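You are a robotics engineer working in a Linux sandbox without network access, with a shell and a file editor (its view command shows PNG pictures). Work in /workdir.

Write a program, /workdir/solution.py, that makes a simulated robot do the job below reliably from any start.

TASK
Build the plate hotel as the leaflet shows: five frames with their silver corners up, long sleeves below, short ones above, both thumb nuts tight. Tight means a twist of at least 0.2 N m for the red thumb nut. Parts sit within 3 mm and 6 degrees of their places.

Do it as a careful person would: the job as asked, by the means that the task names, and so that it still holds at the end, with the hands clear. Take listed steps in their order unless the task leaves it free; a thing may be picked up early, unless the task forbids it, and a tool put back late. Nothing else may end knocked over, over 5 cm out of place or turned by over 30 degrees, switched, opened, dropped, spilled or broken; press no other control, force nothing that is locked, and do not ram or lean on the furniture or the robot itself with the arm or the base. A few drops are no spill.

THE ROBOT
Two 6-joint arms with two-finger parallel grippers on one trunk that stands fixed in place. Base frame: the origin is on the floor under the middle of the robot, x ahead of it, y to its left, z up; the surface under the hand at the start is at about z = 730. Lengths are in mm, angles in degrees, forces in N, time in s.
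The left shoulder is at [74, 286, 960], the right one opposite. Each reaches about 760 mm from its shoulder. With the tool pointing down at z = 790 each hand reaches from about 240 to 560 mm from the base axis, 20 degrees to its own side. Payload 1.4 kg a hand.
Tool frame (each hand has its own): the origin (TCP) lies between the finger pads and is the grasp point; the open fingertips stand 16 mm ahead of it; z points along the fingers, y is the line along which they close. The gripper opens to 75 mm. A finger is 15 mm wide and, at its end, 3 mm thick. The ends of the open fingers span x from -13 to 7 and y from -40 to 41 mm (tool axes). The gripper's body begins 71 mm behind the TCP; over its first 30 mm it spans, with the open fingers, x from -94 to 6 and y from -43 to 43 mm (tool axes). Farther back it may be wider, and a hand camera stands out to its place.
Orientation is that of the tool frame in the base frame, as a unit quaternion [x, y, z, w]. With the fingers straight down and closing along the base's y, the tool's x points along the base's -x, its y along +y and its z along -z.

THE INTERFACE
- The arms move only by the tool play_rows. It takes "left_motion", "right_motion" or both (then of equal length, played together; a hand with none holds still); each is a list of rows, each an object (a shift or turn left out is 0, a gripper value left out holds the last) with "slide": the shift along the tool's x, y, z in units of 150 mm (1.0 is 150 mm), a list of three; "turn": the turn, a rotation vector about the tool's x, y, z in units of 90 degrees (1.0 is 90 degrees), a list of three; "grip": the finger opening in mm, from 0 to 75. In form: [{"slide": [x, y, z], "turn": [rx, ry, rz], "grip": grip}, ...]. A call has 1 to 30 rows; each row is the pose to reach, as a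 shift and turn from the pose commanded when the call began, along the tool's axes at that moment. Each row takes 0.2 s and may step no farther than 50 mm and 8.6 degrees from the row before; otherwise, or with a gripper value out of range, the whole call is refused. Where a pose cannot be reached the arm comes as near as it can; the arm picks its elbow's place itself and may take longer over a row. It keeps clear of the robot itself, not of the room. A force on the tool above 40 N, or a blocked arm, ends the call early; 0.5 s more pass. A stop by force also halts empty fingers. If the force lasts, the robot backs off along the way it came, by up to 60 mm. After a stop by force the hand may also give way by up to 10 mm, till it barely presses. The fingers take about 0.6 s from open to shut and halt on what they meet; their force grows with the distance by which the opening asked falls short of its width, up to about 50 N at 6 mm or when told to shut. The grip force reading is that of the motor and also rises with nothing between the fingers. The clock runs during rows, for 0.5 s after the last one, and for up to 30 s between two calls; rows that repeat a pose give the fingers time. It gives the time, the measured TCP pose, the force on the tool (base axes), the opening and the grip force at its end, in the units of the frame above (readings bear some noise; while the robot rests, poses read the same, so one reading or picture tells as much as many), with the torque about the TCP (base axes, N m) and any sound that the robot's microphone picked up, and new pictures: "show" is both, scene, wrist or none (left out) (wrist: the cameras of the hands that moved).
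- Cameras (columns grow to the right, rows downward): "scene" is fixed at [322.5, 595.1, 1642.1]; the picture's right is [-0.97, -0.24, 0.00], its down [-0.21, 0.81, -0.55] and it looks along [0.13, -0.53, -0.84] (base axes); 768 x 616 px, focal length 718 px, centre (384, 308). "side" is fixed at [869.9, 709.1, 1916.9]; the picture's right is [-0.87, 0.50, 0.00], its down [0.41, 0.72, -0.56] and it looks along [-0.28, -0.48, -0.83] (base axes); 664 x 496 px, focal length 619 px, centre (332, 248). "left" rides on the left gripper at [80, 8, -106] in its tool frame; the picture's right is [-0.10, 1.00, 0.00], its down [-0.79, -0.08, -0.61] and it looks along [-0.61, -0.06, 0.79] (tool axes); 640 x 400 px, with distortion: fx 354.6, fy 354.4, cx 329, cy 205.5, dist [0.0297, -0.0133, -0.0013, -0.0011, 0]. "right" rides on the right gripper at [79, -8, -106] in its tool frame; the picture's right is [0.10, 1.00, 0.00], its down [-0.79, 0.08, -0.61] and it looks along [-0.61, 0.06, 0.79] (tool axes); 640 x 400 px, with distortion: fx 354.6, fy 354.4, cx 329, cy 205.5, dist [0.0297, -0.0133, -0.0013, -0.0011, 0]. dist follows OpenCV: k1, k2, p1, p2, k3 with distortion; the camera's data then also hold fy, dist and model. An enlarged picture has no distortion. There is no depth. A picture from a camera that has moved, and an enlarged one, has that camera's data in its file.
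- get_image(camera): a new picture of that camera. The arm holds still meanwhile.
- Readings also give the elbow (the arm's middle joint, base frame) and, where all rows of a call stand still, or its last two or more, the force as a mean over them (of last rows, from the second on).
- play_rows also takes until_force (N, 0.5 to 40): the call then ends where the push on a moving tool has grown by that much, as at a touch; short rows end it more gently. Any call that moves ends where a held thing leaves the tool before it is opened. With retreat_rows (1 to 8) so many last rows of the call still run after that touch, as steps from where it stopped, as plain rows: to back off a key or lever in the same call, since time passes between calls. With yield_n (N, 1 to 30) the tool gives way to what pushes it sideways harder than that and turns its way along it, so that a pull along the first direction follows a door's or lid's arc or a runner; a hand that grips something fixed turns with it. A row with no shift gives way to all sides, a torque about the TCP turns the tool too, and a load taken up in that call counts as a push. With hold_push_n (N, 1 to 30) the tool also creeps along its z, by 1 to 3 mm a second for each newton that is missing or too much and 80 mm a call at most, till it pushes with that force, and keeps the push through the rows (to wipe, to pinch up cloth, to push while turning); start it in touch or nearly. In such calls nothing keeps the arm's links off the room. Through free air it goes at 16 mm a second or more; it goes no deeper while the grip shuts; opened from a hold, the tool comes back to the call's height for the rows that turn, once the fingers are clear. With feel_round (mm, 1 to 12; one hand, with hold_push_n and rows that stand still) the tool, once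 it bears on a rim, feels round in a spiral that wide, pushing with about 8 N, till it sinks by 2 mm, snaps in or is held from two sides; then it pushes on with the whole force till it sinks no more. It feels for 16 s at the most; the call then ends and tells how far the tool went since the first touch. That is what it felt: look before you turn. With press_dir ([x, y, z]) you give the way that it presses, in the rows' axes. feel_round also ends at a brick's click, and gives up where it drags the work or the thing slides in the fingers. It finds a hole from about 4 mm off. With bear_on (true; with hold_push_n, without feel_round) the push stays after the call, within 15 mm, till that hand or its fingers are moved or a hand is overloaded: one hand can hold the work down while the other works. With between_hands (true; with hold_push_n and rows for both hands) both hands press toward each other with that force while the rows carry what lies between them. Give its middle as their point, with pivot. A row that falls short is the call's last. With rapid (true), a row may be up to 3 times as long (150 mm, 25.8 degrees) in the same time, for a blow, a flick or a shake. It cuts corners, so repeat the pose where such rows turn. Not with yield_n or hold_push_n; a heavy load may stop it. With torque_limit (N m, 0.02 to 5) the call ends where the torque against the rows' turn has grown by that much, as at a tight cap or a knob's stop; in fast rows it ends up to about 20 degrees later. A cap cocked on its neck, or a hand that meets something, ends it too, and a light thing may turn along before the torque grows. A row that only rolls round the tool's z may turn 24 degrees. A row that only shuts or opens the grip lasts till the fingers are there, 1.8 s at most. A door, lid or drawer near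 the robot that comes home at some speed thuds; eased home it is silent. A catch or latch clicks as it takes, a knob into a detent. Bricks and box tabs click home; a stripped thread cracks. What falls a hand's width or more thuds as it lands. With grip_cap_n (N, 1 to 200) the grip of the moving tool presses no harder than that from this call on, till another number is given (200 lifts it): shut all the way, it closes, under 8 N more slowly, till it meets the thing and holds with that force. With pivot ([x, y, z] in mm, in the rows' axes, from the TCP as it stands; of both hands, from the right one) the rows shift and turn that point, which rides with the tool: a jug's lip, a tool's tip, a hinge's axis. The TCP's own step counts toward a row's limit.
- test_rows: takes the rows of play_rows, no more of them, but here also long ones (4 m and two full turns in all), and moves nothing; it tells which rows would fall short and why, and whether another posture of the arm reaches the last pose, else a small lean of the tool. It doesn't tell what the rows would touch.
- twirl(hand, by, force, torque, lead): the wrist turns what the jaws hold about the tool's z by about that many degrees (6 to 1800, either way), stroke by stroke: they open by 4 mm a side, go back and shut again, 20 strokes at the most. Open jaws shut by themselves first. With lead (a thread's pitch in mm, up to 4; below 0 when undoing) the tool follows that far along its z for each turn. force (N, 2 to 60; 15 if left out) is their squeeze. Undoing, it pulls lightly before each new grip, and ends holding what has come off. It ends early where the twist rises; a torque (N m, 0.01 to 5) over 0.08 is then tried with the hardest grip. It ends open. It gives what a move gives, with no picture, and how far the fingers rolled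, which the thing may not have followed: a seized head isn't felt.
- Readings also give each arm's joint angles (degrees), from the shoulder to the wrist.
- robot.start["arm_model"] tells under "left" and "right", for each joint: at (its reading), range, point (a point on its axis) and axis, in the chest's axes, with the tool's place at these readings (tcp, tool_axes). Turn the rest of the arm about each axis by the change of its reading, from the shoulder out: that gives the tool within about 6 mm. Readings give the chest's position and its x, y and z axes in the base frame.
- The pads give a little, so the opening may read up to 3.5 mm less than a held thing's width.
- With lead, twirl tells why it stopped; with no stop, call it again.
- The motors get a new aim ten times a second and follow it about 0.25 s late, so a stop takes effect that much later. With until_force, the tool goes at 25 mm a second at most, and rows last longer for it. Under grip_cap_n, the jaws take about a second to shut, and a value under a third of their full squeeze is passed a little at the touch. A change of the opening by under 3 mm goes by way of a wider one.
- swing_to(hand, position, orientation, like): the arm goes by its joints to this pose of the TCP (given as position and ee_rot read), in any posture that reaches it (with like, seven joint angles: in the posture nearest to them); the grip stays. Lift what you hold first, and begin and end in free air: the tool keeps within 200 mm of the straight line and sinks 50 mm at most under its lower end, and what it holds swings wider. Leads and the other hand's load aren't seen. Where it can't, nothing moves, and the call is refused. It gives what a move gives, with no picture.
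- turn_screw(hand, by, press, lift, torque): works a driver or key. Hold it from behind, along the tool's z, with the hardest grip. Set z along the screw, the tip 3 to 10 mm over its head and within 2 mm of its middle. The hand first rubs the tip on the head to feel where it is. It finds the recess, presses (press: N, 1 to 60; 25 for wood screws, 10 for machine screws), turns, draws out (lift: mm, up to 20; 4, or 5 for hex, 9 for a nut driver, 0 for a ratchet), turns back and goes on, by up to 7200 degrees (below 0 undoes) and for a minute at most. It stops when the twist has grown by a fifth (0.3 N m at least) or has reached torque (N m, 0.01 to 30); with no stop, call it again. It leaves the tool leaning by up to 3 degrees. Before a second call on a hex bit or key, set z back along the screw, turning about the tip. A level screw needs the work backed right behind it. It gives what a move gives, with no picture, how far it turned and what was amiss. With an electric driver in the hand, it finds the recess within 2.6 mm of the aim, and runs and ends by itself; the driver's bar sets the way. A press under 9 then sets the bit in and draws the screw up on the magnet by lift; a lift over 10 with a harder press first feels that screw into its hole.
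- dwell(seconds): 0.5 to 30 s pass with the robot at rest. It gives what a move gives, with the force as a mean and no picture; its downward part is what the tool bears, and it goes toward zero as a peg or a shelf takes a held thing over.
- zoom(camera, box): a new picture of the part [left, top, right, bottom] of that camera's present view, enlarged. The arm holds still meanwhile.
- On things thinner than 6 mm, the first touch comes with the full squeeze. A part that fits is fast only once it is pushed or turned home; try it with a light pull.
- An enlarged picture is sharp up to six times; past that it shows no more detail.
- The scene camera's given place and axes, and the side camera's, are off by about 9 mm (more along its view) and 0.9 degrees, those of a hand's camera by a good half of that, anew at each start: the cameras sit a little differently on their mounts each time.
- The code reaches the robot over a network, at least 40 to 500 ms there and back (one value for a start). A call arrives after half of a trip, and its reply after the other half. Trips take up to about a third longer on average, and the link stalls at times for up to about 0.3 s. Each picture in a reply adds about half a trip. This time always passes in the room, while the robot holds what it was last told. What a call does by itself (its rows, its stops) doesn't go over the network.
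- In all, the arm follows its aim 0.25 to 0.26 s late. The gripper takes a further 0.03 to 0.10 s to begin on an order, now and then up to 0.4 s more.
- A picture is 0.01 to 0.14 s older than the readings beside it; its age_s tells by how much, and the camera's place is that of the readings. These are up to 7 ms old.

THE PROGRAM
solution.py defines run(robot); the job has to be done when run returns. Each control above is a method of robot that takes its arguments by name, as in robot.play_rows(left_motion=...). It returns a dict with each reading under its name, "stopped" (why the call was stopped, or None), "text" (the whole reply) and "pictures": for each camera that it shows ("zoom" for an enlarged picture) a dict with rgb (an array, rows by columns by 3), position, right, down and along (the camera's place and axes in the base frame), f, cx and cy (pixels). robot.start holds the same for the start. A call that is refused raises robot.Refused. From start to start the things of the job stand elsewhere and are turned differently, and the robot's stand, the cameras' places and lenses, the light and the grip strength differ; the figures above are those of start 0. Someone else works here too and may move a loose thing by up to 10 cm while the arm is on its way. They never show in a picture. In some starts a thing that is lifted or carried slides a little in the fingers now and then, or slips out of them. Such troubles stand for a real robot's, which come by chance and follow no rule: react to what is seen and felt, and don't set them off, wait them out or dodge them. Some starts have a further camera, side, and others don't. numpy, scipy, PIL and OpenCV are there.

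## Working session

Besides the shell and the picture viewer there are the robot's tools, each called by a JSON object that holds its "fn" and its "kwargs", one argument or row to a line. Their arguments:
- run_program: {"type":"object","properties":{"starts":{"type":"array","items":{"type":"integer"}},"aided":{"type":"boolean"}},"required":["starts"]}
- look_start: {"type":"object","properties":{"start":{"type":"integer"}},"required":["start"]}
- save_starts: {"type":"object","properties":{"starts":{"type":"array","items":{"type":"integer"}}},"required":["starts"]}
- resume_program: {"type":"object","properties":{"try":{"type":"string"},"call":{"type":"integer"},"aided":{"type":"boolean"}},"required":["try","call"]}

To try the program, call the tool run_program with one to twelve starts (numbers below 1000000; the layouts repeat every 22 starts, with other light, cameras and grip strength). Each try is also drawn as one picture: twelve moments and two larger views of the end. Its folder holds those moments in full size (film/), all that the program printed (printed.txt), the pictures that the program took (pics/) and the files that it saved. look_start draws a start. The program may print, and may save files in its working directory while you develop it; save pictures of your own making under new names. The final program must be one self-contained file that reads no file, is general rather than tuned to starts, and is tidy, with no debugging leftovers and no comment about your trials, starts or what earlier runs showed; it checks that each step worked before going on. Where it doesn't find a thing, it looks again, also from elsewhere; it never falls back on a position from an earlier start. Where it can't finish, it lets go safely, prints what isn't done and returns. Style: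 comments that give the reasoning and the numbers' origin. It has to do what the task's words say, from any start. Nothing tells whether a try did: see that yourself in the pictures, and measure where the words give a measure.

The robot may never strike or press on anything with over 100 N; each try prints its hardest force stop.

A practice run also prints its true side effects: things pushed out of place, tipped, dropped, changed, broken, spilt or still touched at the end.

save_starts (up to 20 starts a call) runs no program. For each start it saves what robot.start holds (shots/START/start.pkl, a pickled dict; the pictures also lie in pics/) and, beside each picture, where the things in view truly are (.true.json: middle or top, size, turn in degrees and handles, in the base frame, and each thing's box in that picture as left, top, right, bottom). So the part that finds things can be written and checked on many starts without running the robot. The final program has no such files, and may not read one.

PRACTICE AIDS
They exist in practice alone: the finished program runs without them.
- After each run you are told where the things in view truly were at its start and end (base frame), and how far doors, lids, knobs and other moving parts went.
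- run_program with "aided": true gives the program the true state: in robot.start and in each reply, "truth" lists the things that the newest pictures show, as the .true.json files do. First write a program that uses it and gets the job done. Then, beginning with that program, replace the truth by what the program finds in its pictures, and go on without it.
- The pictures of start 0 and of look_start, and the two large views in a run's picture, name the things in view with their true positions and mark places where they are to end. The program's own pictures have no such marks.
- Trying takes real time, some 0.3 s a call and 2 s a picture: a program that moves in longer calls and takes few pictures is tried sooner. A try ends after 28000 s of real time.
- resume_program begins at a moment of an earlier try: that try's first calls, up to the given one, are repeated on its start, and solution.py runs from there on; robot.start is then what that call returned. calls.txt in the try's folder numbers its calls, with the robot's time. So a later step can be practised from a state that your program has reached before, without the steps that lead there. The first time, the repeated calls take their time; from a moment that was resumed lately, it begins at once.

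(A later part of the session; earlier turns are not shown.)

```bash
cd /workdir; cat dev/m3.py
```

```text
# ---------------------------------------------------------------- shapes

def corners(x0, x1, y0, y1, z0, z1):
    return np.array([(x, y, z) for x in (x0, x1) for y in (y0, y1) for z in (z0, z1)], float)


def prism(radius, z0, z1, x=0.):
    a = np.arange(12) * np.pi / 6
    return np.array([(x + radius * np.cos(b), radius * np.sin(b), z) for b in a for z in (z0, z1)])


def box_distance(X, box):
    return norm(np.maximum(np.maximum(box[..., 0] - X, X - box[..., 1]), 0))


def crossing(eye, X, boxes):
    """Where each ray from the eye through a point enters each box, as a share of the way; inf if it misses."""
    t = (boxes - eye[:, None]) / (X - eye + 1e-9)[:, None, :, None]
    enters, leaves = t.min(3).max(2), t.max(3).min(2)
    return np.where((enters < leaves) & (leaves > 0), enters, np.inf)


def contour(X, A, B, eye):
    """Which edge points, between faces of normals A and B, lie on the outline seen from the eye.

    Gives them with their tangents, turned so that the outside is to the same hand for all."""
    ray = X - eye
    a, b = (A * ray).sum(1), (B * ray).sum(1)
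    along = np.cross(A, B) * np.sign(a)[:, None]
    top = (A[:, 2] > .9) & (a < 0) | (B[:, 2] > .9) & (b < 0)
    return a * b < 0, along, top


def flanks(eye, x, radius, heights):
    """Outline of the side of an upright cylinder at (x, 0)."""
    spread = np.arccos(min(1., radius / np.hypot(eye[0] - x, eye[1])))
    sides = np.repeat([-1, 1], len(heights))
    a = np.arctan2(eye[1], eye[0] - x) + sides * spread
    X = np.c_[x + radius * np.cos(a), radius * np.sin(a), np.tile(heights, 2)]
    return X, -sides[:, None] * UP, sides != 0


class Slab:
    """A part made of boxes.  The `trim` boxes are of steel: they hide outline but have none."""

    def __init__(self, colour, boxes, trim, margin):
        self.colour, self.height = colour, boxes[0][5]
        self.boxes = np.sort(np.reshape(boxes + trim, (-1, 3, 2)), 2).astype(float)
        self.bounds = np.stack([self.boxes[..., 0].min(0), self.boxes[..., 1].max(0)], -1)
        self.hulls = [corners(*b) for b in boxes + trim]
        self.trim = np.arange(len(self.boxes)) >= len(boxes)
        edges = []
        for box in self.boxes[~self.trim]:
            for k in np.flatnonzero(np.ptp(box, axis=1) >= 15):
                i, j = (k + 1) % 3, (k + 2) % 3
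                for t in np.linspace(box[k, 0] + margin, box[k, 1] - margin, int(np.ptp(box[k]) / 4)):
                    for a, b in np.ndindex(2, 2):
                        e = np.zeros((3, 3))
                        e[0, [k, i, j]], e[1, i], e[2, j] = (t, box[i, a], box[j, b]), 2 * a - 1, 2 * b - 1
                        edges.append(e)
        self.edges = np.transpose(edges, (1, 0, 2))
        self.skin = self.edges[0][::7]

    def distance(self, X):
        return box_distance(X[..., None, :], self.boxes).min(-1)

    def outline(self, eye):
        seen, along, top = contour(*self.edges, eye)
        X, along, top = self.edges[0][seen], along[seen], top[seen]
        out = np.cross(along, X - eye)
        out /= norm(out)[:, None]
        beside, beyond, within = (np.isfinite(crossing(eye, X + k * out, self.boxes)) for k in (.3, 2, -1.5))
        free = ~(beside | beyond | within & self.trim).any(1)
        return X[free], along[free], top[free]


class Barrel:
    """A turned part that stands on its origin, as tiers of (radius, foot, top), the widest first."""

    def __init__(self, colour, *tiers):
        self.colour, self.tiers, (self.radius, _, self.height) = colour, tiers, tiers[0]
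        self.hulls = [prism(*tier) for tier in tiers]
        self.bounds = np.array([[-self.radius, self.radius]] * 2 + [[0, self.height]])
        self.boxes, self.skin = self.bounds[None] * [[.9], [.9], [1]], np.concatenate(self.hulls)[::3]

    def distance(self, X):
        return np.hypot(np.maximum(norm(X[..., :2]) - self.radius, 0), box_distance(X[..., 2:], self.bounds[2:]))

    def outline(self, eye):
        ring, pieces = about(2, np.arange(36) * 10 * DEG)[:, :, 0], []
        for tier in self.tiers:
            radius, foot, top = tier
            X = np.r_[ring * radius + foot * UP, ring * radius + top * UP]
            seen, *rim = contour(X, np.r_[ring, ring], np.repeat([-UP, UP], 36, 0), eye)
            sides = flanks(eye, 0, radius, np.arange(foot + 2, top - 1, 2.))
            piece = [np.r_[a[seen], b] for a, b in zip([X] + rim, sides)]
            for other in set(self.tiers) - {tier}:
                ray = piece[0] - eye
                nearest = -(ray[:, :2] @ eye[:2]) / (ray[:, :2] ** 2).sum(1)
                t = np.clip(nearest, *np.sort((np.array(other[1:])[:, None] - eye[2]) / ray[:, 2], 0))
                piece = [a[norm(eye[:2] + t[:, None] * ray[:, :2]) > other[0] + .3] for a in piece]
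            pieces.append(piece)
        return [np.concatenate(a) for a in zip(*pieces)]


class Rod:
    """The bare length of one of the base's rods."""

    def __init__(self, x, foot):
        self.x, self.heights = x, np.arange(ROD_TOP - 3, foot + 1, -1.)

    def outline(self, eye):
        return flanks(eye, self.x, ROD_RADIUS, self.heights)


class Fingers:
    """The fingers at an opening: their outline in the hand's own camera, in the tool frame."""
    colour = 'dark'
    # Straight stretches of one finger's outline, y counted from its pad.
    LINES = np.array([[(5.1, 3.3, 13), (5.1, 6.8, -6.3)], [(5.1, 8.9, -13.8), (5.4, 22.2, -46.2)],
                      [(-49.7, 2.1, -32.2), (-13, -.12, 9)], [(-4.3, -.2, 15.7), (1.4, .2, 17)],
                      [(4.2, 1.2, 17.3), (4.5, 1.7, 17.3)]])

    def __init__(self, opening):
        self.opening = opening

    def outline(self, eye):
        X = np.concatenate([np.linspace(a, b, n) for (a, b), n in zip(self.LINES, (10, 16, 16, 4, 2))])
        along = np.repeat(self.LINES[:, 1] - self.LINES[:, 0], (10, 16, 16, 4, 2), 0)
        X, along = X + [0, self.opening / 2, 0], along / norm(along)[:, None]
        return np.r_[X, X * [1, -1, 1]], np.r_[along, along * [-1, 1, -1]], np.ones(2 * len(X), bool)


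def hand_hulls(side, opening):
    """Convex pieces of a hand in its tool frame: fingers, body, wrist, camera stalk, camera."""
    levels = [corners(-9, 6, 0, 3, 17, 17), corners(-31, 6, 0, 7.7, -10, -10),
              corners(-68, 6, 1, 25, -52, -52), corners(-88, 6, 1, 25, -71, -71)]
    finger = [np.r_[a[::2], b[::2]] + [0, opening / 2, 0] for a, b in zip(levels, levels[1:])]
    y = 9 * SIGN[side]
    return finger + [h * [1, -1, 1] for h in finger] + [
        corners(-6, 6, -45, 45, -71, -55), corners(-94, 6, -45, 45, -101, -71), prism(36, -200, -101, -44),
        corners(-10, 85, y - 7, y + 7, -129, -115), corners(75, 108, y - 15, y + 15, -139, -105)]


# Sizes of the kit in mm, as measured in close pictures.  The rods and a frame's holes are SPAN
# to either side of the middle.  The white peg plate is fixed to the table and no part of the job.
SPAN, ROD_RADIUS, ROD_TOP = 84., 4., 214.
BOTH = (-1, 1)
SHAPES = {
    'base': Slab('dark', [(-102, 102, -52, 52, 0, 14)],
                 [(s * SPAN - 4, s * SPAN + 4, -4, 4, 14, ROD_TOP) for s in BOTH], 8),
    'frame': Slab('dark', [b for s in BOTH for b in ((-68, 68, 31 * s, 47 * s, 6, 12), (52 * s, 68 * s, -47, 47, 6, 12),
                                                     (68 * s, 99 * s, -15.5, 15.5, 0, 12))],
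                  [b for s in BOTH for u in BOTH for b in ((54 * s, 68 * s, 44 * u, 47 * u, 12, 18),
                                                           (65 * s, 68 * s, 33 * u, 47 * u, 12, 18))], 3.5),
    'plate': Slab('white', [(-99, 99, -44, 44, 5.8, 6)],
                  [(x - 3, x + 3, 23 * s, 29 * s, 6, 16) for x in (-81, -27, 27, 81) for s in BOTH], 8),
    'long': Barrel('blue', (9., 0., 40.)), 'short': Barrel('yellow', (9., 0., 24.)),
    'nut': Barrel('red', (13.6, 5., 16.), (8.25, 0., 5.))}
# The robot's own trunk, a table-like plate behind the work.
TRUNK = np.array([[-100., 175.], [-430., 430.], [810., 895.]])


# ---------------------------------------------------------------- pictures

# Mixes of red, green and blue in which a part of the named colour is darker than all around it.
MIXES = {'dark': (1 / 3, 1 / 3, 1 / 3), 'white': (-.6, -.6, -.6), 'blue': (1, 0, -.55), 'yellow': (-.32, -.32, 1),
         'red': (-.55, 1, 0), 'steel': np.eye(3)}


def sample(image, uv):
    """The image at any array of pixel places."""
    shape = uv.shape[:-1]
    rows = np.resize(uv.astype(np.float32), (int(np.prod(shape)) // 1024 + 1, 1024, 2))
    values = cv2.remap(image, rows, None, cv2.INTER_LINEAR, borderMode=cv2.BORDER_REPLICATE)
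    return values.reshape((-1,) + image.shape[2:])[:int(np.prod(shape))].reshape(shape + image.shape[2:])


class View:
    def __init__(self, camera, picture):
        self.camera, self.rgb, self.dist = camera, picture['rgb'], picture.get('dist')
        self.f = np.array([picture['f'], picture.get('fy', picture['f'])])
        self.c = np.array([picture['cx'], picture['cy']]) - .5
        self.size = np.array(self.rgb.shape[1::-1])
        axes = np.array([picture['right'], picture['down'], picture['along']]).T
        self.given = pose(picture['position'], Rotation.from_matrix(axes).as_matrix())
        self.mixes = {}

    def mix(self, colour):
        if colour not in self.mixes:
            self.mixes[colour] = cv2.GaussianBlur(np.float32(self.rgb) @ np.float32(MIXES[colour]), (0, 0), .7)
        return self.mixes[colour]

    def bend(self, u):
        if self.dist is None:
            return u
        k1, k2, p1, p2, _ = self.dist
        x, y = u[..., 0], u[..., 1]
        r = np.minimum(x * x + y * y, 2)
        g = 1 + k1 * r + k2 * r * r
        return np.stack([x * g + 2 * p1 * x * y + p2 * (r + 2 * x * x),
                         y * g + p1 * (r + 2 * y * y) + 2 * p2 * x * y], -1)

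    def px(self, X):
        """Pixels of points in the camera's frame."""
        return self.bend(X[..., :2] / np.maximum(X[..., 2:], 5)) * self.f + self.c

    def ray(self, uv):
        u = (np.asarray(uv, float) - self.c) / self.f
        return np.append(2 * u - self.bend(u), 1)

    def inside(self, uv, border=4):
        return ((uv > border) & (uv < self.size - border)).all(-1)

    def grain(self, T):
        """How many pixels an edge of a part at T is unsure by: half a pixel of blur, 0.08 mm of shape."""
        return .5 + .08 * self.f[0] / norm(T[:3, 3])

    def depths(self, hulls):
        """Rough depth picture of convex pieces given in the camera's frame, each grown by two pixels."""
        depth = np.full(self.rgb.shape[:2], np.inf, np.float32)
        for hull in sorted((h for h in hulls if h[:, 2].mean() > 20), key=lambda h: -h[:, 2].mean()):
            outline = cv2.convexHull(np.clip(self.px(hull), -3e4, 3e4).round().astype(np.int32))
            cv2.fillConvexPoly(depth, outline, float(hull[:, 2].min()))
        return cv2.erode(depth, np.ones((5, 5), np.uint8))


class Trace:
    """The visible outline of a shape at pose T in the camera's frame, and how it moves with T."""

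    def __init__(self, view, shape, T, hidden):
        X, along, top = shape.outline(inv(T)[:3, 3])
        Y = apply(T, X)
        uv = view.px(Y)
        keep = view.inside(uv) & (Y[:, 2] > 20)
        keep[keep] = ~hidden(Y[keep])
        self.share, self.X, self.uv, self.top = keep.sum() / max(1, len(keep)), X[keep], uv[keep], top[keep]
        d = view.px(apply(T, self.X + .2 * along[keep])) - self.uv
        self.normal = d[:, ::-1] * [1, -1] / (norm(d)[:, None] + 1e-9)
        steps = np.diag([.1] * 3 + [1e-3] * 3)
        self.flow = np.stack([(view.px(apply(T @ twist(e), self.X)) - self.uv) / e.sum() for e in steps], -1)
        self.J = np.einsum('nk,nkj->nj', self.normal, self.flow)


def rough_fit(view, shape, trace, S):
    """Grid search along the three ways in which the outline is least sure; S is the pose's covariance."""
    L = np.linalg.cholesky(S)
    pick = np.linspace(0, len(trace.X) - 1, min(len(trace.X), 90)).astype(int)
    flow = trace.flow[pick] @ L
    power, modes = np.linalg.eigh(np.einsum('nki,nkj->ij', flow, flow) / len(pick))
    sigma, modes = np.sqrt(power[-3:]), modes[:, -3:]
    if sigma[-1] < 1.5:
        return np.zeros(6), 4.
    step = max(2., sigma[-1] / 6)
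    axes = [np.arange(-n, n + 1) * step / s for s, n in zip(sigma, 3.2 * sigma // step)]
    grid = np.stack(np.meshgrid(*axes), -1).reshape(-1, 3)
    grid = grid[norm(grid) < 3.3]
    image = view.mix(shape.colour)
    image = np.log(image + 30) if shape.colour == 'dark' else image / 60
    slope = np.dstack(np.gradient(cv2.GaussianBlur(image, (0, 0), .8 * step))[::-1]) * step
    found = sample(slope, trace.uv[pick] + np.einsum('nkj,gj->gnk', flow @ modes, grid))
    score = np.clip((found * trace.normal[pick]).sum(-1), -.1, .2).mean(1) - .001 * norm(grid) ** 2
    return L @ modes @ grid[score.argmax()], 2.5 * step


def edge_offsets(view, shape, trace, reach, shaded):
    """How far outward of each outline point the picture's edge lies, and its strength."""
    s = np.arange(-reach - 1, reach + 1.01, .5)
    level = sample(view.mix(shape.colour), trace.uv[:, None] + s[:, None] * trace.normal[:, None])
    merit = slope = level[:, 2:] - level[:, :-2]
    if shape.colour == 'dark':
        # Where a part meets the table its shadow smears the edge outward; the relative slope is truer.
        slope = np.where(shaded[:, None], slope * 80 / (10 + level[:, 1:-1]), slope)
        merit = slope / (30 + level[:, :-2])
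    i = (merit * np.exp(-.5 * (s[1:-1] / (reach + 1)) ** 2))[:, 1:-1].argmax(1) + 1
    row = np.arange(len(i))
    for _ in range(2):
        i = np.clip(i + (slope[row, i + 1] > slope[row, i]) - (slope[row, i - 1] > slope[row, i]), 1, len(s) - 4)
    a, b, c = slope[row, i - 1], slope[row, i], slope[row, i + 1]
    return s[1:-1][i] + .5 * np.clip(.5 * (a - c) / np.minimum(a - 2 * b + c, -1e-3), -1, 1), b


class Fit:
    """A shape fitted to a picture's edges, from pose T with covariance S.

    It holds the pose found, the information H and pull g that the edges alone give about it,
    the share of the outline that is in sight, and how much of that met an edge (good)."""

    def __init__(self, view, shape, T, S, hidden, resting):
        trace = Trace(view, shape, T, hidden)
        self.good, self.share = 0., trace.share
        if len(trace.X) < 12:
            return
        jump, reach = rough_fit(view, shape, trace, S)
        self.T, bloom, grain = T @ twist(jump), 0., view.grain(T)
        # The last unknown is by how many pixels blur and glare shift all edges outward.
        prior = np.diag([0.] * 6 + [1 / .3 ** 2])
        prior[:6, :6] = np.linalg.inv(S)
        for reach in np.geomspace(reach, 2.5 * grain + 1, 5):
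            trace = Trace(view, shape, self.T, hidden)
            if len(trace.X) < 12:
                return
            shaded = ~trace.top & resting
            offset, strength = edge_offsets(view, shape, trace, reach, shaded)
            J, step = np.c_[trace.J, np.ones(len(offset))], np.zeros(7)
            trust = (strength > 4) * np.where(shaded, .15, 1) / grain ** 2
            away = np.r_[untwist(inv(T) @ self.T), bloom]
            for width in (.4, .25, .18):
                miss = offset - bloom - J @ step
                w = trust / (1 + (miss / (reach * width)) ** 2)
                H = J.T @ (w[:, None] * J)
                step = np.linalg.solve(H + prior, J.T @ (w * (offset - bloom)) - prior @ away)
            miss = offset - bloom - J @ step
            self.T, bloom = self.T @ twist(step[:6]), bloom + step[6]
        # Neighbouring edge points err alike, so four count as one.
        self.H = (H[:6, :6] - np.outer(H[6, :6], H[6, :6]) / (H[6, 6] + prior[6, 6])) / 4
        self.g = J[:, :6].T @ (w * miss) / 4
        met = (strength > 4) & (abs(miss) < 1.6 * grain)
        self.met, self.trace = met, trace  # DEV
        if met.sum() >= 12:
            # Black before black shows no edge, and so speaks neither for nor against the fit.
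            inner, outer = (sample(view.mix(shape.colour), trace.uv + k * (1.5 + 2 * grain) * trace.normal) for k in BOTH)
            mute = np.maximum(inner, outer) < .65 * np.median(inner[met]) + .35 * np.median(outer[met])
            self.good = met.sum() / (len(met) - .75 * (mute & ~met).sum() * (shape.colour == 'dark'))


class RodFit:
    """The like for a rod.  Steel may be lighter or darker than what lies behind it, so the rod is
    found as the straight line along which short pieces show two sharp edges, its width apart."""

    def __init__(self, view, shape, T, S, hidden, resting):
        trace = Trace(view, shape, T, hidden)
        self.good, self.share, self.T = 0., trace.share, T
        if len(trace.X) < 12:
            return
        side = np.sign(trace.normal @ trace.normal[0])
        J, z = trace.J * side[:, None], trace.X[:, 2]
        reach = 3.5 * np.sqrt(np.einsum('ni,ij,nj->n', J, S, J).max()) + 2
        s = np.arange(-reach, reach, .25)
        level = sample(view.mix('steel'), trace.uv[:, None] + s[:, None] * (trace.normal * side[:, None])[:, None])
        slope, piece = np.gradient(level, .25, axis=1), (ROD_TOP - 3 - z) // 8
        pieces = [[(piece == k) & (side == u) for u in BOTH] for k in np.unique(piece)]
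        pieces = [p for p in pieces if min(map(np.sum, p)) >= 4]
        if not pieces:
            return
        edges = np.sqrt([[norm(slope[m].mean(0)) for m in p] for p in pieces])
        rows = np.array([J[a | b].mean(0) for a, b in pieces])
        # The line may slant only as far as the rod's lean is in doubt.
        slant = 3 * np.sqrt((rows[-1] - rows[0]) @ S @ (rows[-1] - rows[0])) + .01
        t = np.array([z[a | b].mean() for a, b in pieces])
        t = (t - t.mean()) / max(np.ptp(t), 1)
        lines = s[:, None, None] + np.linspace(-slant, slant, 21)[:, None] * t
        met = np.array([[np.interp(lines[..., k], s, e, 0, 0) for e in pair] for k, pair in enumerate(edges)])
        score = np.minimum(met, 5).mean((0, 1)) + .2 * met.mean((0, 1)) - .4 * (s[:, None] / reach) ** 2
        i, j = np.unravel_index(score.argmax(), score.shape)
        rival = score[abs(s - s[i]) > 3 * view.grain(T) + 1].max(initial=0)
        self.good = (met[..., i, j].min(1) > 1.5).mean() * (score[i, j] > 1.12 * rival)
        w = 1 / view.grain(T) ** 2 * min(1, 4 / len(rows))
        self.H, self.g = w * rows.T @ rows, w * rows.T @ lines[i, j]
        trace.uv = trace.uv + np.interp(-z, -np.array([z[a | b].mean() for a, b in pieces]), lines[i, j])[:, None] * trace.normal * side[:, None]; self.trace, self.met, self.rod = trace, np.ones(len(z), bool), (score[i, j], rival, lines[i, j])  # DEV


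# ---------------------------------------------------------------- what is where

class Part:
    """A thing on the table.  Its pose is `rest` with the filter's twist, relative to its holder:
    a hand's side, the base that it is stacked on, or None for the room."""

    def __init__(self, kind):
        self.kind, self.shape, self.votes = kind, SHAPES.get(kind), 1
        self.rest, self.holder = np.eye(4), None


def adjoint(T):
    """Turns a twist in the frame T into one in the outer frame."""
    R = T[:3, :3]
    return np.block([[R, np.cross(T[:3, 3], R.T).T], [0 * R, R]])


# No fit is trusted beyond FLOOR.  STRAY is what the arm model misses at a joint, SAG how far a link bends per N m.
FLOOR = np.array([.12] * 3 + [.06 * DEG] * 3)
STRAY = np.array([.08, .08, .1, .12, .12, .12]) * DEG
SAG = np.array([0, 0, .5]) * DEG


class Belief:
    """One Kalman filter over the errors of arms and cameras and the poses of all parts."""

    def __init__(self, arms):
        self.arms, self.parts, self.slots = arms, [], {}
        self.x, self.P = np.zeros(0), np.zeros((0, 0))
        self.mounts, self.faded = {}, {}
        # The cameras' errors are those that the robot's description names.
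        for camera in ('scene', 'side'):
            self.renew(camera, [7, 7, 15] + [.7 * DEG] * 3)
        for side in SIGN:
            self.renew(side, [3.5, 3.5, 7] + [.5 * DEG] * 3)
            self.renew((side, 'zero'), [1.5 * DEG] * 6)
            self.renew((side, 'sag'), [.15 * DEG, .25 * DEG, .4 * DEG])
            self.renew((side, 'lash'), [.04 * DEG] * 6)
            self.renew((side, 'stray'), STRAY)

    def renew(self, key, sigma):
        """Start a block of the state afresh, at zero with these standard deviations."""
        if key not in self.slots:
            self.slots[key] = np.arange(len(sigma)) + len(self.x)
            self.x, self.P = np.pad(self.x, (0, len(sigma))), np.pad(self.P, (0, len(sigma)))
        i = self.slots[key]
        self.x[i], self.P[i], self.P[:, i] = 0, 0, 0
        self.P[i, i] = np.square(sigma)

    def doubt(self, part, across, up=0., yaw=0., tilt=0.):
        """Covariance in the part's own axes of a pose that is unsure by so many mm and degrees."""
        R = np.kron(np.eye(2), self.where(part)[:3, :3])
        return R.T @ np.diag(np.square([across, across, up, tilt * DEG, tilt * DEG, yaw * DEG])) @ R

    def loosen(self, part, *doubt):
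        self.P[np.ix_(self.slots[part], self.slots[part])] += self.doubt(part, *doubt)

    def put(self, part, T, doubt, holder=None):
        part.rest, part.holder = inv(self.where(holder)) @ T, holder
        self.renew(part, np.zeros(6))
        self.loosen(part, *doubt)
        if part not in self.parts:
            self.parts.append(part)

    def loose(self, *kinds):
        return [p for p in self.parts if p.holder is None and p.kind in kinds]

    def fade(self, side):
        """Let what the arm model misses fade as the posture changes."""
        q, i = self.arms[side].q, self.slots[side, 'stray']
        keep = np.exp(-norm(q - self.faded.get(side, q)) / (30 * DEG))
        self.faded[side] = q
        self.x[i] *= keep
        self.P[i] *= keep
        self.P[:, i] *= keep
        self.P[i, i] += (1 - keep ** 2) * STRAY ** 2

    def slack(self, side, q):
        """True joint angles less the read ones."""
        zero, sag, lash, stray = (self.x[self.slots[side, k]] for k in ('zero', 'sag', 'lash', 'stray'))
        arm = self.arms[side]
        return zero + stray + (lash - LASH) * arm.way + np.r_[0, SAG + sag, 0, 0] * arm.torques(q)

    def joints(self, side):
        return self.arms[side].q + self.slack(side, self.arms[side].q)

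    def where(self, thing):
        """True pose of a part, of a hand (given by its side) or of the camera that took a view."""
        if thing is None:
            return np.eye(4)
        if thing in SIGN:
            return fk(thing, self.joints(thing))
        if isinstance(thing, View):
            given = self.where(thing.camera) @ self.mounts[thing.camera] if thing.camera in SIGN else thing.given
            return given @ twist(self.x[self.slots[thing.camera]])
        own = twist(self.x[self.slots[thing]]) if thing in self.slots else np.eye(4)
        return self.where(thing.holder) @ thing.rest @ own

    def sway(self, thing):
        """How that pose moves with the state, as twists in the room."""
        J = np.zeros((6, len(self.x)))
        if thing in SIGN:
            arm = self.arms[thing]
            places, axes = chain(thing, self.joints(thing))[1:]
            screws = np.c_[np.cross(places, axes), axes].T
            J[:, self.slots[thing, 'zero']] = J[:, self.slots[thing, 'stray']] = screws
            J[:, self.slots[thing, 'lash']] = screws * arm.way
            J[:, self.slots[thing, 'sag']] = (screws * arm.torques(arm.q))[:, 1:4]
        elif isinstance(thing, View):
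            J = self.sway(thing.camera if thing.camera in SIGN else None)
            J[:, self.slots[thing.camera]] = adjoint(self.where(thing))
        elif thing is not None:
            J = self.sway(thing.holder)
            if thing in self.slots:
                J[:, self.slots[thing]] = adjoint(self.where(thing))
        return J

    def relation(self, view, part):
        """A part's pose in a view's camera, and how it moves with the state."""
        T = self.where(part)
        return inv(self.where(view)) @ T, adjoint(inv(T)) @ (self.sway(part) - self.sway(view))

    def depths(self, view, parts):
        """Depth picture of these parts and of the robot."""
        hulls = [apply(T, h) for p in parts for T in [self.where(p)] for h in p.shape.hulls]
        hulls.append(corners(*TRUNK.ravel()))
        for side, arm in self.arms.items():
            T, joints, axes = chain(side, self.joints(side))
            hulls += [apply(T, h) for h in hand_hulls(side, arm.opening)[:8 if side == view.camera else None]]
            if side != view.camera:
                joints[5] -= 70 * axes[4]
                hulls += [np.concatenate([p + corners(*[-36, 36] * 3) for p in joints[i:i + 2]]) for i in range(1, 5)]
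        back = inv(self.where(view))
        return view.depths([apply(back, h) for h in hulls])

    def cover(self, view, but):
        """Gives a test of which points in the camera's frame are hidden by the robot or by other parts."""
        depth, eye = self.depths(view, []), self.where(view)
        others = [(inv(self.where(p)) @ eye, p.shape.boxes + [[-.7, .7], [-.7, .7], [0, 0]]) for p in self.parts if p is not but]

        def hidden(Y):
            out = depth[tuple(view.px(Y).round().astype(int).T[::-1])] < Y[:, 2]
            for T, boxes in others:
                out |= crossing(T[:3, 3], apply(T, Y), boxes).min(1) < 1 - 2 / Y[:, 2]
            return out
        return hidden

    def measure(self, view, part, shape, hidden, least, search=None):
        """Fit a shape at a part's pose; a good fit updates the state.  Gives the fit.

        `search` is the pose's covariance to search with, where that isn't the filter's."""
        for side in {view.camera, part.holder} & set(SIGN):
            self.fade(side)
        T, J = self.relation(view, part)
        floor = (FLOOR * (6 if part.kind == 'plate' else 1)) ** 2
        S = (J @ self.P @ J.T if search is None else search) + np.diag(floor)
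        fit = (RodFit if isinstance(shape, Rod) else Fit)(view, shape, T, S, hidden, part.holder not in SIGN)
        fit.taken = fit.good >= least
        FITS.append((part, fit))  # DEV
        if fit.taken:
            damp = np.linalg.inv(np.eye(6) + fit.H * floor)
            H, g, prior = damp @ fit.H, damp @ fit.g, self.x
            for _ in range(2):
                T, J = self.relation(view, part)
                gain = self.P @ J.T @ np.linalg.inv(np.eye(6) + H @ J @ self.P @ J.T)
                self.x = prior + gain @ (g - H @ (untwist(inv(fit.T) @ T) - J @ (self.x - prior)))
            self.P = self.P - gain @ (H @ J @ self.P)
            self.P = (self.P + self.P.T) / 2
        return fit

    def see(self, view, part, least=.6, search=None):
        return self.measure(view, part, part.shape, self.cover(view, part), least, search)

    def see_rod(self, view, base, end, foot):
        """Measure the rod at one end of the base, as far as it stands bare above `foot`."""
        return self.measure(view, base, Rod(end * SPAN, foot), self.cover(view, base), .5)

    def see_fingers(self, view):
        """The fingers' shape is known, so their outline tells where the camera sits on the hand."""
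        fingers = Part('fingers')
        fingers.holder = view.camera
        return self.measure(view, fingers, Fingers(self.arms[view.camera].opening), lambda Y: Y[:, 2] < 0, .6)
```

```bash
cd /workdir; cat dev/m5.py dev/m4.py
```

```text
# ---------------------------------------------------------------- finding things

CELL = 3.5
GROUND = np.stack(np.meshgrid(np.arange(170, 920, CELL), np.arange(-640, 600, CELL), TABLE + 7, indexing='ij'), -1)[:, :, 0]
# The peg plate lies across the table, right in front of the robot.
PLATE_AREA = (GROUND[..., 0] > 230) & (GROUND[..., 0] < 560) & (abs(GROUND[..., 1]) < 180)


@lru_cache(None)
def stencils(kind):
    """Yaws, and for each a flat part from above: weights that sum to 1 where it is dark, to -1 next to that."""
    shape, steps = SHAPES[kind], np.arange(-38, 39) * CELL
    X = np.stack(np.meshgrid(steps, steps, shape.height, indexing='ij'), -1)[:, :, 0]
    yaws, out = np.arange(84, 97, 2) * DEG if kind == 'plate' else np.arange(24) * np.pi / 24, []
    for yaw in yaws:
        d = shape.distance(X @ about(2, yaw))
        dark, light = d == 0, (d > 3) & (d < 18)
        if kind == 'plate':
            dark = (d > 0) & (d < CELL)
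            light = (d < 14) & ~dark
        out.append(np.float32(dark / dark.sum() - light / light.sum()))
    return yaws, out


def flat_guesses(view, eye, hidden, kind):
    """Poses at which the picture, laid onto the table, looks like a flat part of this kind."""
    X = apply(inv(eye), GROUND)
    uv = view.px(X)
    known = view.inside(uv) & (X[..., 2] > 50) & (sample(np.float32(hidden), uv) == 0)
    if known.sum() < 500:
        return []
    level = sample(view.mix('dark'), uv)
    level = np.uint8(np.where(known, level, np.percentile(level[known], 60)))
    if kind == 'plate':
        # It is hardly lighter than the table, but a thin dark seam runs round it.
        like = np.clip(cv2.morphologyEx(level, cv2.MORPH_BLACKHAT, np.ones((5, 5))) / (level + 1.) / .1, 0, 1)
    else:
        table = cv2.blur(cv2.dilate(cv2.medianBlur(level, 7), np.ones((41, 41))), (41, 41))
        like = np.clip((.75 - level / (table + 1.)) / .25, 0, 1) - .5
    yaws, masks = stencils(kind)
    scores = np.array([cv2.filter2D(np.float32(like * known), -1, mask) for mask in masks])
    best = scores.max(0)
    likely = (best > .25) & PLATE_AREA if kind == 'plate' else best > .55
    peaks = sorted(np.argwhere(likely & (best == cv2.dilate(best, np.ones((17, 17))))), key=lambda p: -best[tuple(p)])
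    return [flat(*GROUND[i, j, :2], yaws[scores[:, i, j].argmax()]) for i, j in peaks[:6]]


def blobs(view, colour):
    """Convex outlines of the patches of a colour; the picture's median counts as white."""
    rgb = view.mix('steel') + 10
    r, g, b = np.log(rgb / np.median(rgb[::4, ::4], (0, 1))).transpose(2, 0, 1)
    mask = {'blue': (b - r > .35) & (b - g > .17), 'yellow': (g - b > .27) & (r - g < .7 * (g - b)) & (r - g > .03),
            'red': (r - g > .35) & (g - b < .3)}[colour]
    patches = cv2.findContours(np.uint8(mask), cv2.RETR_EXTERNAL, cv2.CHAIN_APPROX_NONE)[0]
    return [np.float32(cv2.convexHull(p)[:, 0]) for p in patches if cv2.contourArea(p) > 25]


def barrel_guesses(view, eye, hidden, kind, floor):
    """Poses, standing or lying, that explain the patches of a small part's colour."""
    shape, found = SHAPES[kind], []
    turns = np.r_[[np.eye(3)], about(2, np.arange(12) * np.pi / 12) @ about(1, np.pi / 2)]
    for blob in blobs(view, shape.colour):
        moments = cv2.moments(blob)
        middle = np.array([moments['m10'], moments['m01']]) / moments['m00']
        ray, options = eye[:3, :3] @ view.ray(middle), []
        if ray[2] > -.2 or hidden[int(middle[1]), int(middle[0])] or not view.inside(blob, 2).all():
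            continue
        for R in turns:
            rise = shape.height / 2 if R[2, 2] > .5 else shape.radius
            at = lambda z: eye[:3, 3] + ray * (z + rise - eye[2, 3]) / ray[2]
            T = pose(at(floor(at(TABLE + 3))) - shape.height / 2 * R[:, 2], R)
            drawn = cv2.convexHull(np.float32(view.px(apply(inv(eye) @ T, np.concatenate(shape.hulls)))))
            common = cv2.intersectConvexConvex(drawn, blob)[0]
            # Most parts stand, so standing wins a near tie.
            options.append((common / (cv2.contourArea(drawn) + moments['m00'] - common) + .03 * R[2, 2], T))
        overlap, T = max(options, key=lambda o: o[0])
        if overlap > .6:
            found.append(T)
    return found


KIT = {'base': 1, 'frame': 5, 'long': 4, 'short': 4, 'nut': 2}


class World(Belief):
    """The belief, kept in step with what pictures show: parts turn up, move and vanish."""

    def middle(self, part):
        return apply(self.where(part), [0, 0, part.shape.height / 2])

    def room(self):
        """The peg plate's place, by which the table and all around it are known; None till it is found."""
        plates = self.loose('plate')
        return flat(*self.where(plates[0])[:2, 3], wrap(yaw_of(self.where(plates[0])) + np.pi / 2, np.pi)) if plates else None

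    def on_table(self, p, margin=0.):
        """The table as measured from the peg plate, less the corner in which the leaflet stands."""
        x, y, _ = np.moveaxis(apply(inv(self.room()), p), -1, 0)
        return (x > margin - 125) & (abs(y) < 490 - margin) & (x < np.where(y > -130 - margin, 335, 500) - margin)

    def floor(self, p):
        """Height of what lies under a point: the table, or the top of a flat thing."""
        return max([TABLE] + [TABLE + part.shape.height for part in self.loose('plate', 'base')
                              if (abs(apply(inv(self.where(part)), p)[:2]) < part.shape.bounds[:2, 1]).all()])

    def survey(self, view):
        """Measure all parts in a view, and look for new ones.  Gives the parts that it showed."""
        eye, seen = self.where(view), []
        # Large near parts go first: they set the camera's pose right for the small ones.
        for part in sorted(self.parts, key=lambda p: (p.shape.colour != 'dark', norm(self.middle(p) - eye[:3, 3]))):
            if part.holder is None or part.holder in SIGN:
                fit = self.see(view, part)
                if fit.taken:
                    seen.append(part)
                    part.votes = min(part.votes + 1, 2)
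                elif fit.share > .6 and seen and part.holder is None:
                    part.votes -= 1
        for kind in ('plate', *KIT):
            if kind not in ('plate', 'base') or not any(p in seen or p.votes == 2 for p in self.loose(kind)):
                seen += self.discover(view, kind, seen)
        self.parts = [p for p in self.parts if p.votes > 0]
        return seen

    def discover(self, view, kind, seen):
        """Add the parts of a kind that a view shows besides those seen; each replaces what was thought to be there."""
        eye, found = self.where(view), []
        known = [p for p in self.parts if p.kind != 'plate' and (p in seen or p.holder is not None)]
        hidden = np.isfinite(self.depths(view, [p for p in known if p.shape.colour == SHAPES[kind].colour]))
        small = isinstance(SHAPES[kind], Barrel)
        for T in barrel_guesses(view, eye, hidden, kind, self.floor) if small else flat_guesses(view, eye, hidden, kind):
            if self.room() is not None and not self.on_table(T[:3, 3], -10):
                continue
            part, parts = Part(kind), self.parts
            size = 20 if small else 70
            self.parts = [p for p in parts if p in known or p in found or p.kind == 'plate' != kind or p.kind == 'base' != kind
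                          or not (p.kind == kind and kind in ('plate', 'base') or norm(self.middle(p) - T[:3, 3]) < size and
                                  isinstance(p.shape, Barrel) == small)]
            self.put(part, T, (40, 1.5 if small else .1, 10, 1.5 if small else .05))
            fit = self.see(view, part, .72, self.doubt(part, 4, 1, 4, 1))
            if fit.taken:
                found.append(part)
                if kind in ('plate', 'base'):
                    break
            else:
                self.parts = parts
        return found


# ---------------------------------------------------------------- moving and looking

def paced(side, path, stride):
    """Rows along a path of joint angles: one for each stride in mm, shorter ones at both ends."""
    fine = np.concatenate([np.linspace(a, b, 12, endpoint=False) for a, b in zip(path, path[1:])] + [path[-1:]])
    change = np.diff(fk(side, fine), axis=0)
    # A turn counts as the way of a point 300 mm off the hand.
    way = np.r_[0, np.cumsum(np.maximum(norm(change[:, :3, 3]), 300 * norm(norm(change[:, :3, :3])) / np.sqrt(2)))]
    shares = np.r_[.6, np.ones(int(way[-1] / stride)), .25]
    return np.stack([np.interp(way[-1] * np.cumsum(shares) / shares.sum(), way, q) for q in fine.T], -1)


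class Rig:
    """The robot with what is believed of it: moves to true poses and takes pictures."""

    def __init__(self, robot):
        self.robot, self.reply = robot, robot.start
        self.arms = {side: Arm(side, robot.start) for side in SIGN}
        self.world = Planner(self.arms)
        self.views = {name: View(name, picture) for name, picture in robot.start['pictures'].items()}
        for side, arm in self.arms.items():
            self.world.mounts[side] = inv(arm.read_pose) @ self.views[side].given

    def note(self, reply):
        self.reply = reply
        for arm in self.arms.values():
            arm.read(reply)

    def take_charge(self, side):
        """Swing to where the hand is: that is the one move after which its command is known for certain."""
        arm = self.arms[side]
        q = np.clip(arm.q, LOW, HIGH)
        T = fk(side, q)
        self.note(self.robot.swing_to(hand=side, position=T[:3, 3].tolist(), like=self.reply[side + '_joint angles'],
                                      orientation=Rotation.from_matrix(T[:3, :3]).as_quat().tolist()))
        arm.command, arm.way, arm.astray = q, np.zeros(6), False

    def send(self, tracks, grip=None, **options):
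        """Play tracks of joint commands, of equal length; grip is an opening for all hands that take part."""
        tracks = {side: np.clip(track, LOW, HIGH) for side, track in tracks.items()}
        tracks = subdivided(tracks, {side: self.arms[side].command for side in tracks})
        grip = {} if grip is None else {'grip': float(grip)}
        for i in range(0, max(map(len, tracks.values())), 30):
            rows = {s + '_motion': rows_for(s, self.arms[s].command, t[i:i + 30], grip) for s, t in tracks.items()}
            self.note(self.robot.play_rows(**rows, **options))
            for side, track in tracks.items():
                self.arms[side].command = track[i:i + 30][-1]
                if self.reply['stopped']:
                    self.arms[side].command, self.arms[side].astray = self.arms[side].q, True
            log(self)  # DEV
            if self.reply['stopped']:
                raise Mishap('a move was stopped: %s' % self.reply['stopped'])

    def follow(self, paths, grip=None, free=True, **options):
        """Lead arms along paths of true joint angles.  In free air what is left over teaches the bias."""
        tracks = {}
        for side, path in paths.items():
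            tracks[side] = self.arms[side].commands([q - self.world.slack(side, q) for q in np.r_[path, path[-1:]]])
        self.send(tracks, grip, **options)
        for side in paths if free else ():
            arm = self.arms[side]
            miss = arm.strain()
            if abs(miss).max() > 4 * DEG:
                arm.astray = True
                say('held up', miss / DEG)  # DEV
                raise Mishap('the %s arm is held up' % side)
            arm.bias = arm.bias + np.where(abs(miss) > .6 * DEG, .7, .35) * miss

    def go(self, side, T, stride=30., **options):
        """Move a hand along the straight line to a pose."""
        q, room = ik(side, blend(self.world.where(side), T, 6))
        if room.min() < 0:
            raise Mishap('the %s hand cannot reach so far' % side)
        self.follow({side: paced(side, np.r_[[self.world.joints(side)], q], stride)}, **options)

    def travel(self, side, q, **options):
        """Move an arm to a posture, round all that is in the way."""
        if abs(q - self.world.joints(side)).max() > 2 * DEG or options:
            self.follow({side: paced(side, self.world.route(side, q), 36.)}, **options)

    def grip(self, sides, opening, **options):
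        self.send({side: [self.arms[side].command] for side in sides}, opening, **options)

    def nudge(self, side, step, rows=1):
        """Turn some joints a little.  The others get a command in the middle of their friction, and so stay."""
        arm, way = self.arms[side], np.sign(step)
        first = arm.q + arm.lead(arm.q) + way * (arm.friction(arm.q) + 2 * LASH * (way != arm.way))
        arm.way, arm.moved = np.where(way != 0, way, arm.way), way != 0
        self.send({side: [first + step * (k + 1) / rows for k in range(rows)]})

    def trim(self, side, goal, points, tolerance, tries, weights=(1, 1, .4)):
        """Bring points of the tool to where they lie at the goal pose; gives what is left, in mm.

        Each joint that moves errs by about 0.15 degrees, so the fewest and lightest joints do it."""
        arm = self.arms[side]
        for attempt in range(tries + 1):
            T = self.world.where(side)
            here = apply(T, points)
            miss = (apply(goal, points) - here) * weights
            turn = T[:3, :3] @ untwist(inv(T) @ goal)[3:]
            say('   trim', (miss / weights).ravel(), turn / DEG)  # DEV
            if norm(miss).max() < tolerance or attempt == tries:
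                return norm(miss).max()
            places, axes = chain(side, arm.q)[1:]
            A = np.concatenate([(np.cross(axes, p - places) * weights).T for p in here] + [30 * axes.T])
            b, options = np.r_[miss.ravel(), 30 * turn], []
            for used in np.array(list(np.ndindex((2,) * 6)))[1:]:
                step = used * np.linalg.solve((A * used).T @ (A * used) + 15 ** 2 * np.eye(6), (A * used).T @ b)
                risk = norm(A.T) * used * np.where(np.sign(step) == arm.way, .14, .2) * DEG
                options.append((norm(A @ step - b) ** 2 + risk @ risk, step))
            self.nudge(side, min(options, key=lambda o: o[0])[1])

    def sink(self, side, depth, rows):
        """Lower a hand by its shoulder alone: at the height of the rod tips that is straight down."""
        places, axes = chain(side, self.arms[side].q)[1:]
        lever = np.cross(axes[1], self.world.where(side)[:3, 3] - places[1])[2]
        self.nudge(side, np.eye(6)[1] * -depth / lever, rows)

    def view_of(self, camera, picture):
        view = View(camera, picture)
        if camera in SIGN:
            # A hand camera's data tell the arm's pose more finely, and more lately, than the readings.
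            self.arms[camera].q = ik(camera, view.given @ inv(self.world.mounts[camera]))[0]
        return view

    def look(self, camera):
        reply = self.robot.get_image(camera=camera)
        TRUTH[:] = reply.get('truth') or []  # DEV
        return self.view_of(camera, reply['pictures'][camera])

    def zoom(self, camera, points, margin):
        """Enlarge the part of a camera's view that shows these points of the room, with a margin in mm."""
        view = self.views[camera]
        X = apply(inv(self.world.where(view)), points)
        uv, pad = view.px(X), margin * view.f[0] / max(X[:, 2].min(), 50)
        half = np.clip(((np.ptp(uv, axis=0) / 2 + pad) / view.size).max(), 1 / 12, .5) * view.size
        middle = np.clip((uv.min(0) + uv.max(0)) / 2, half, view.size - half)
        box = [int(v) for v in np.r_[middle - half, middle + half]]
        return self.view_of(camera, self.robot.zoom(camera=camera, box=box)['pictures']['zoom'])
```

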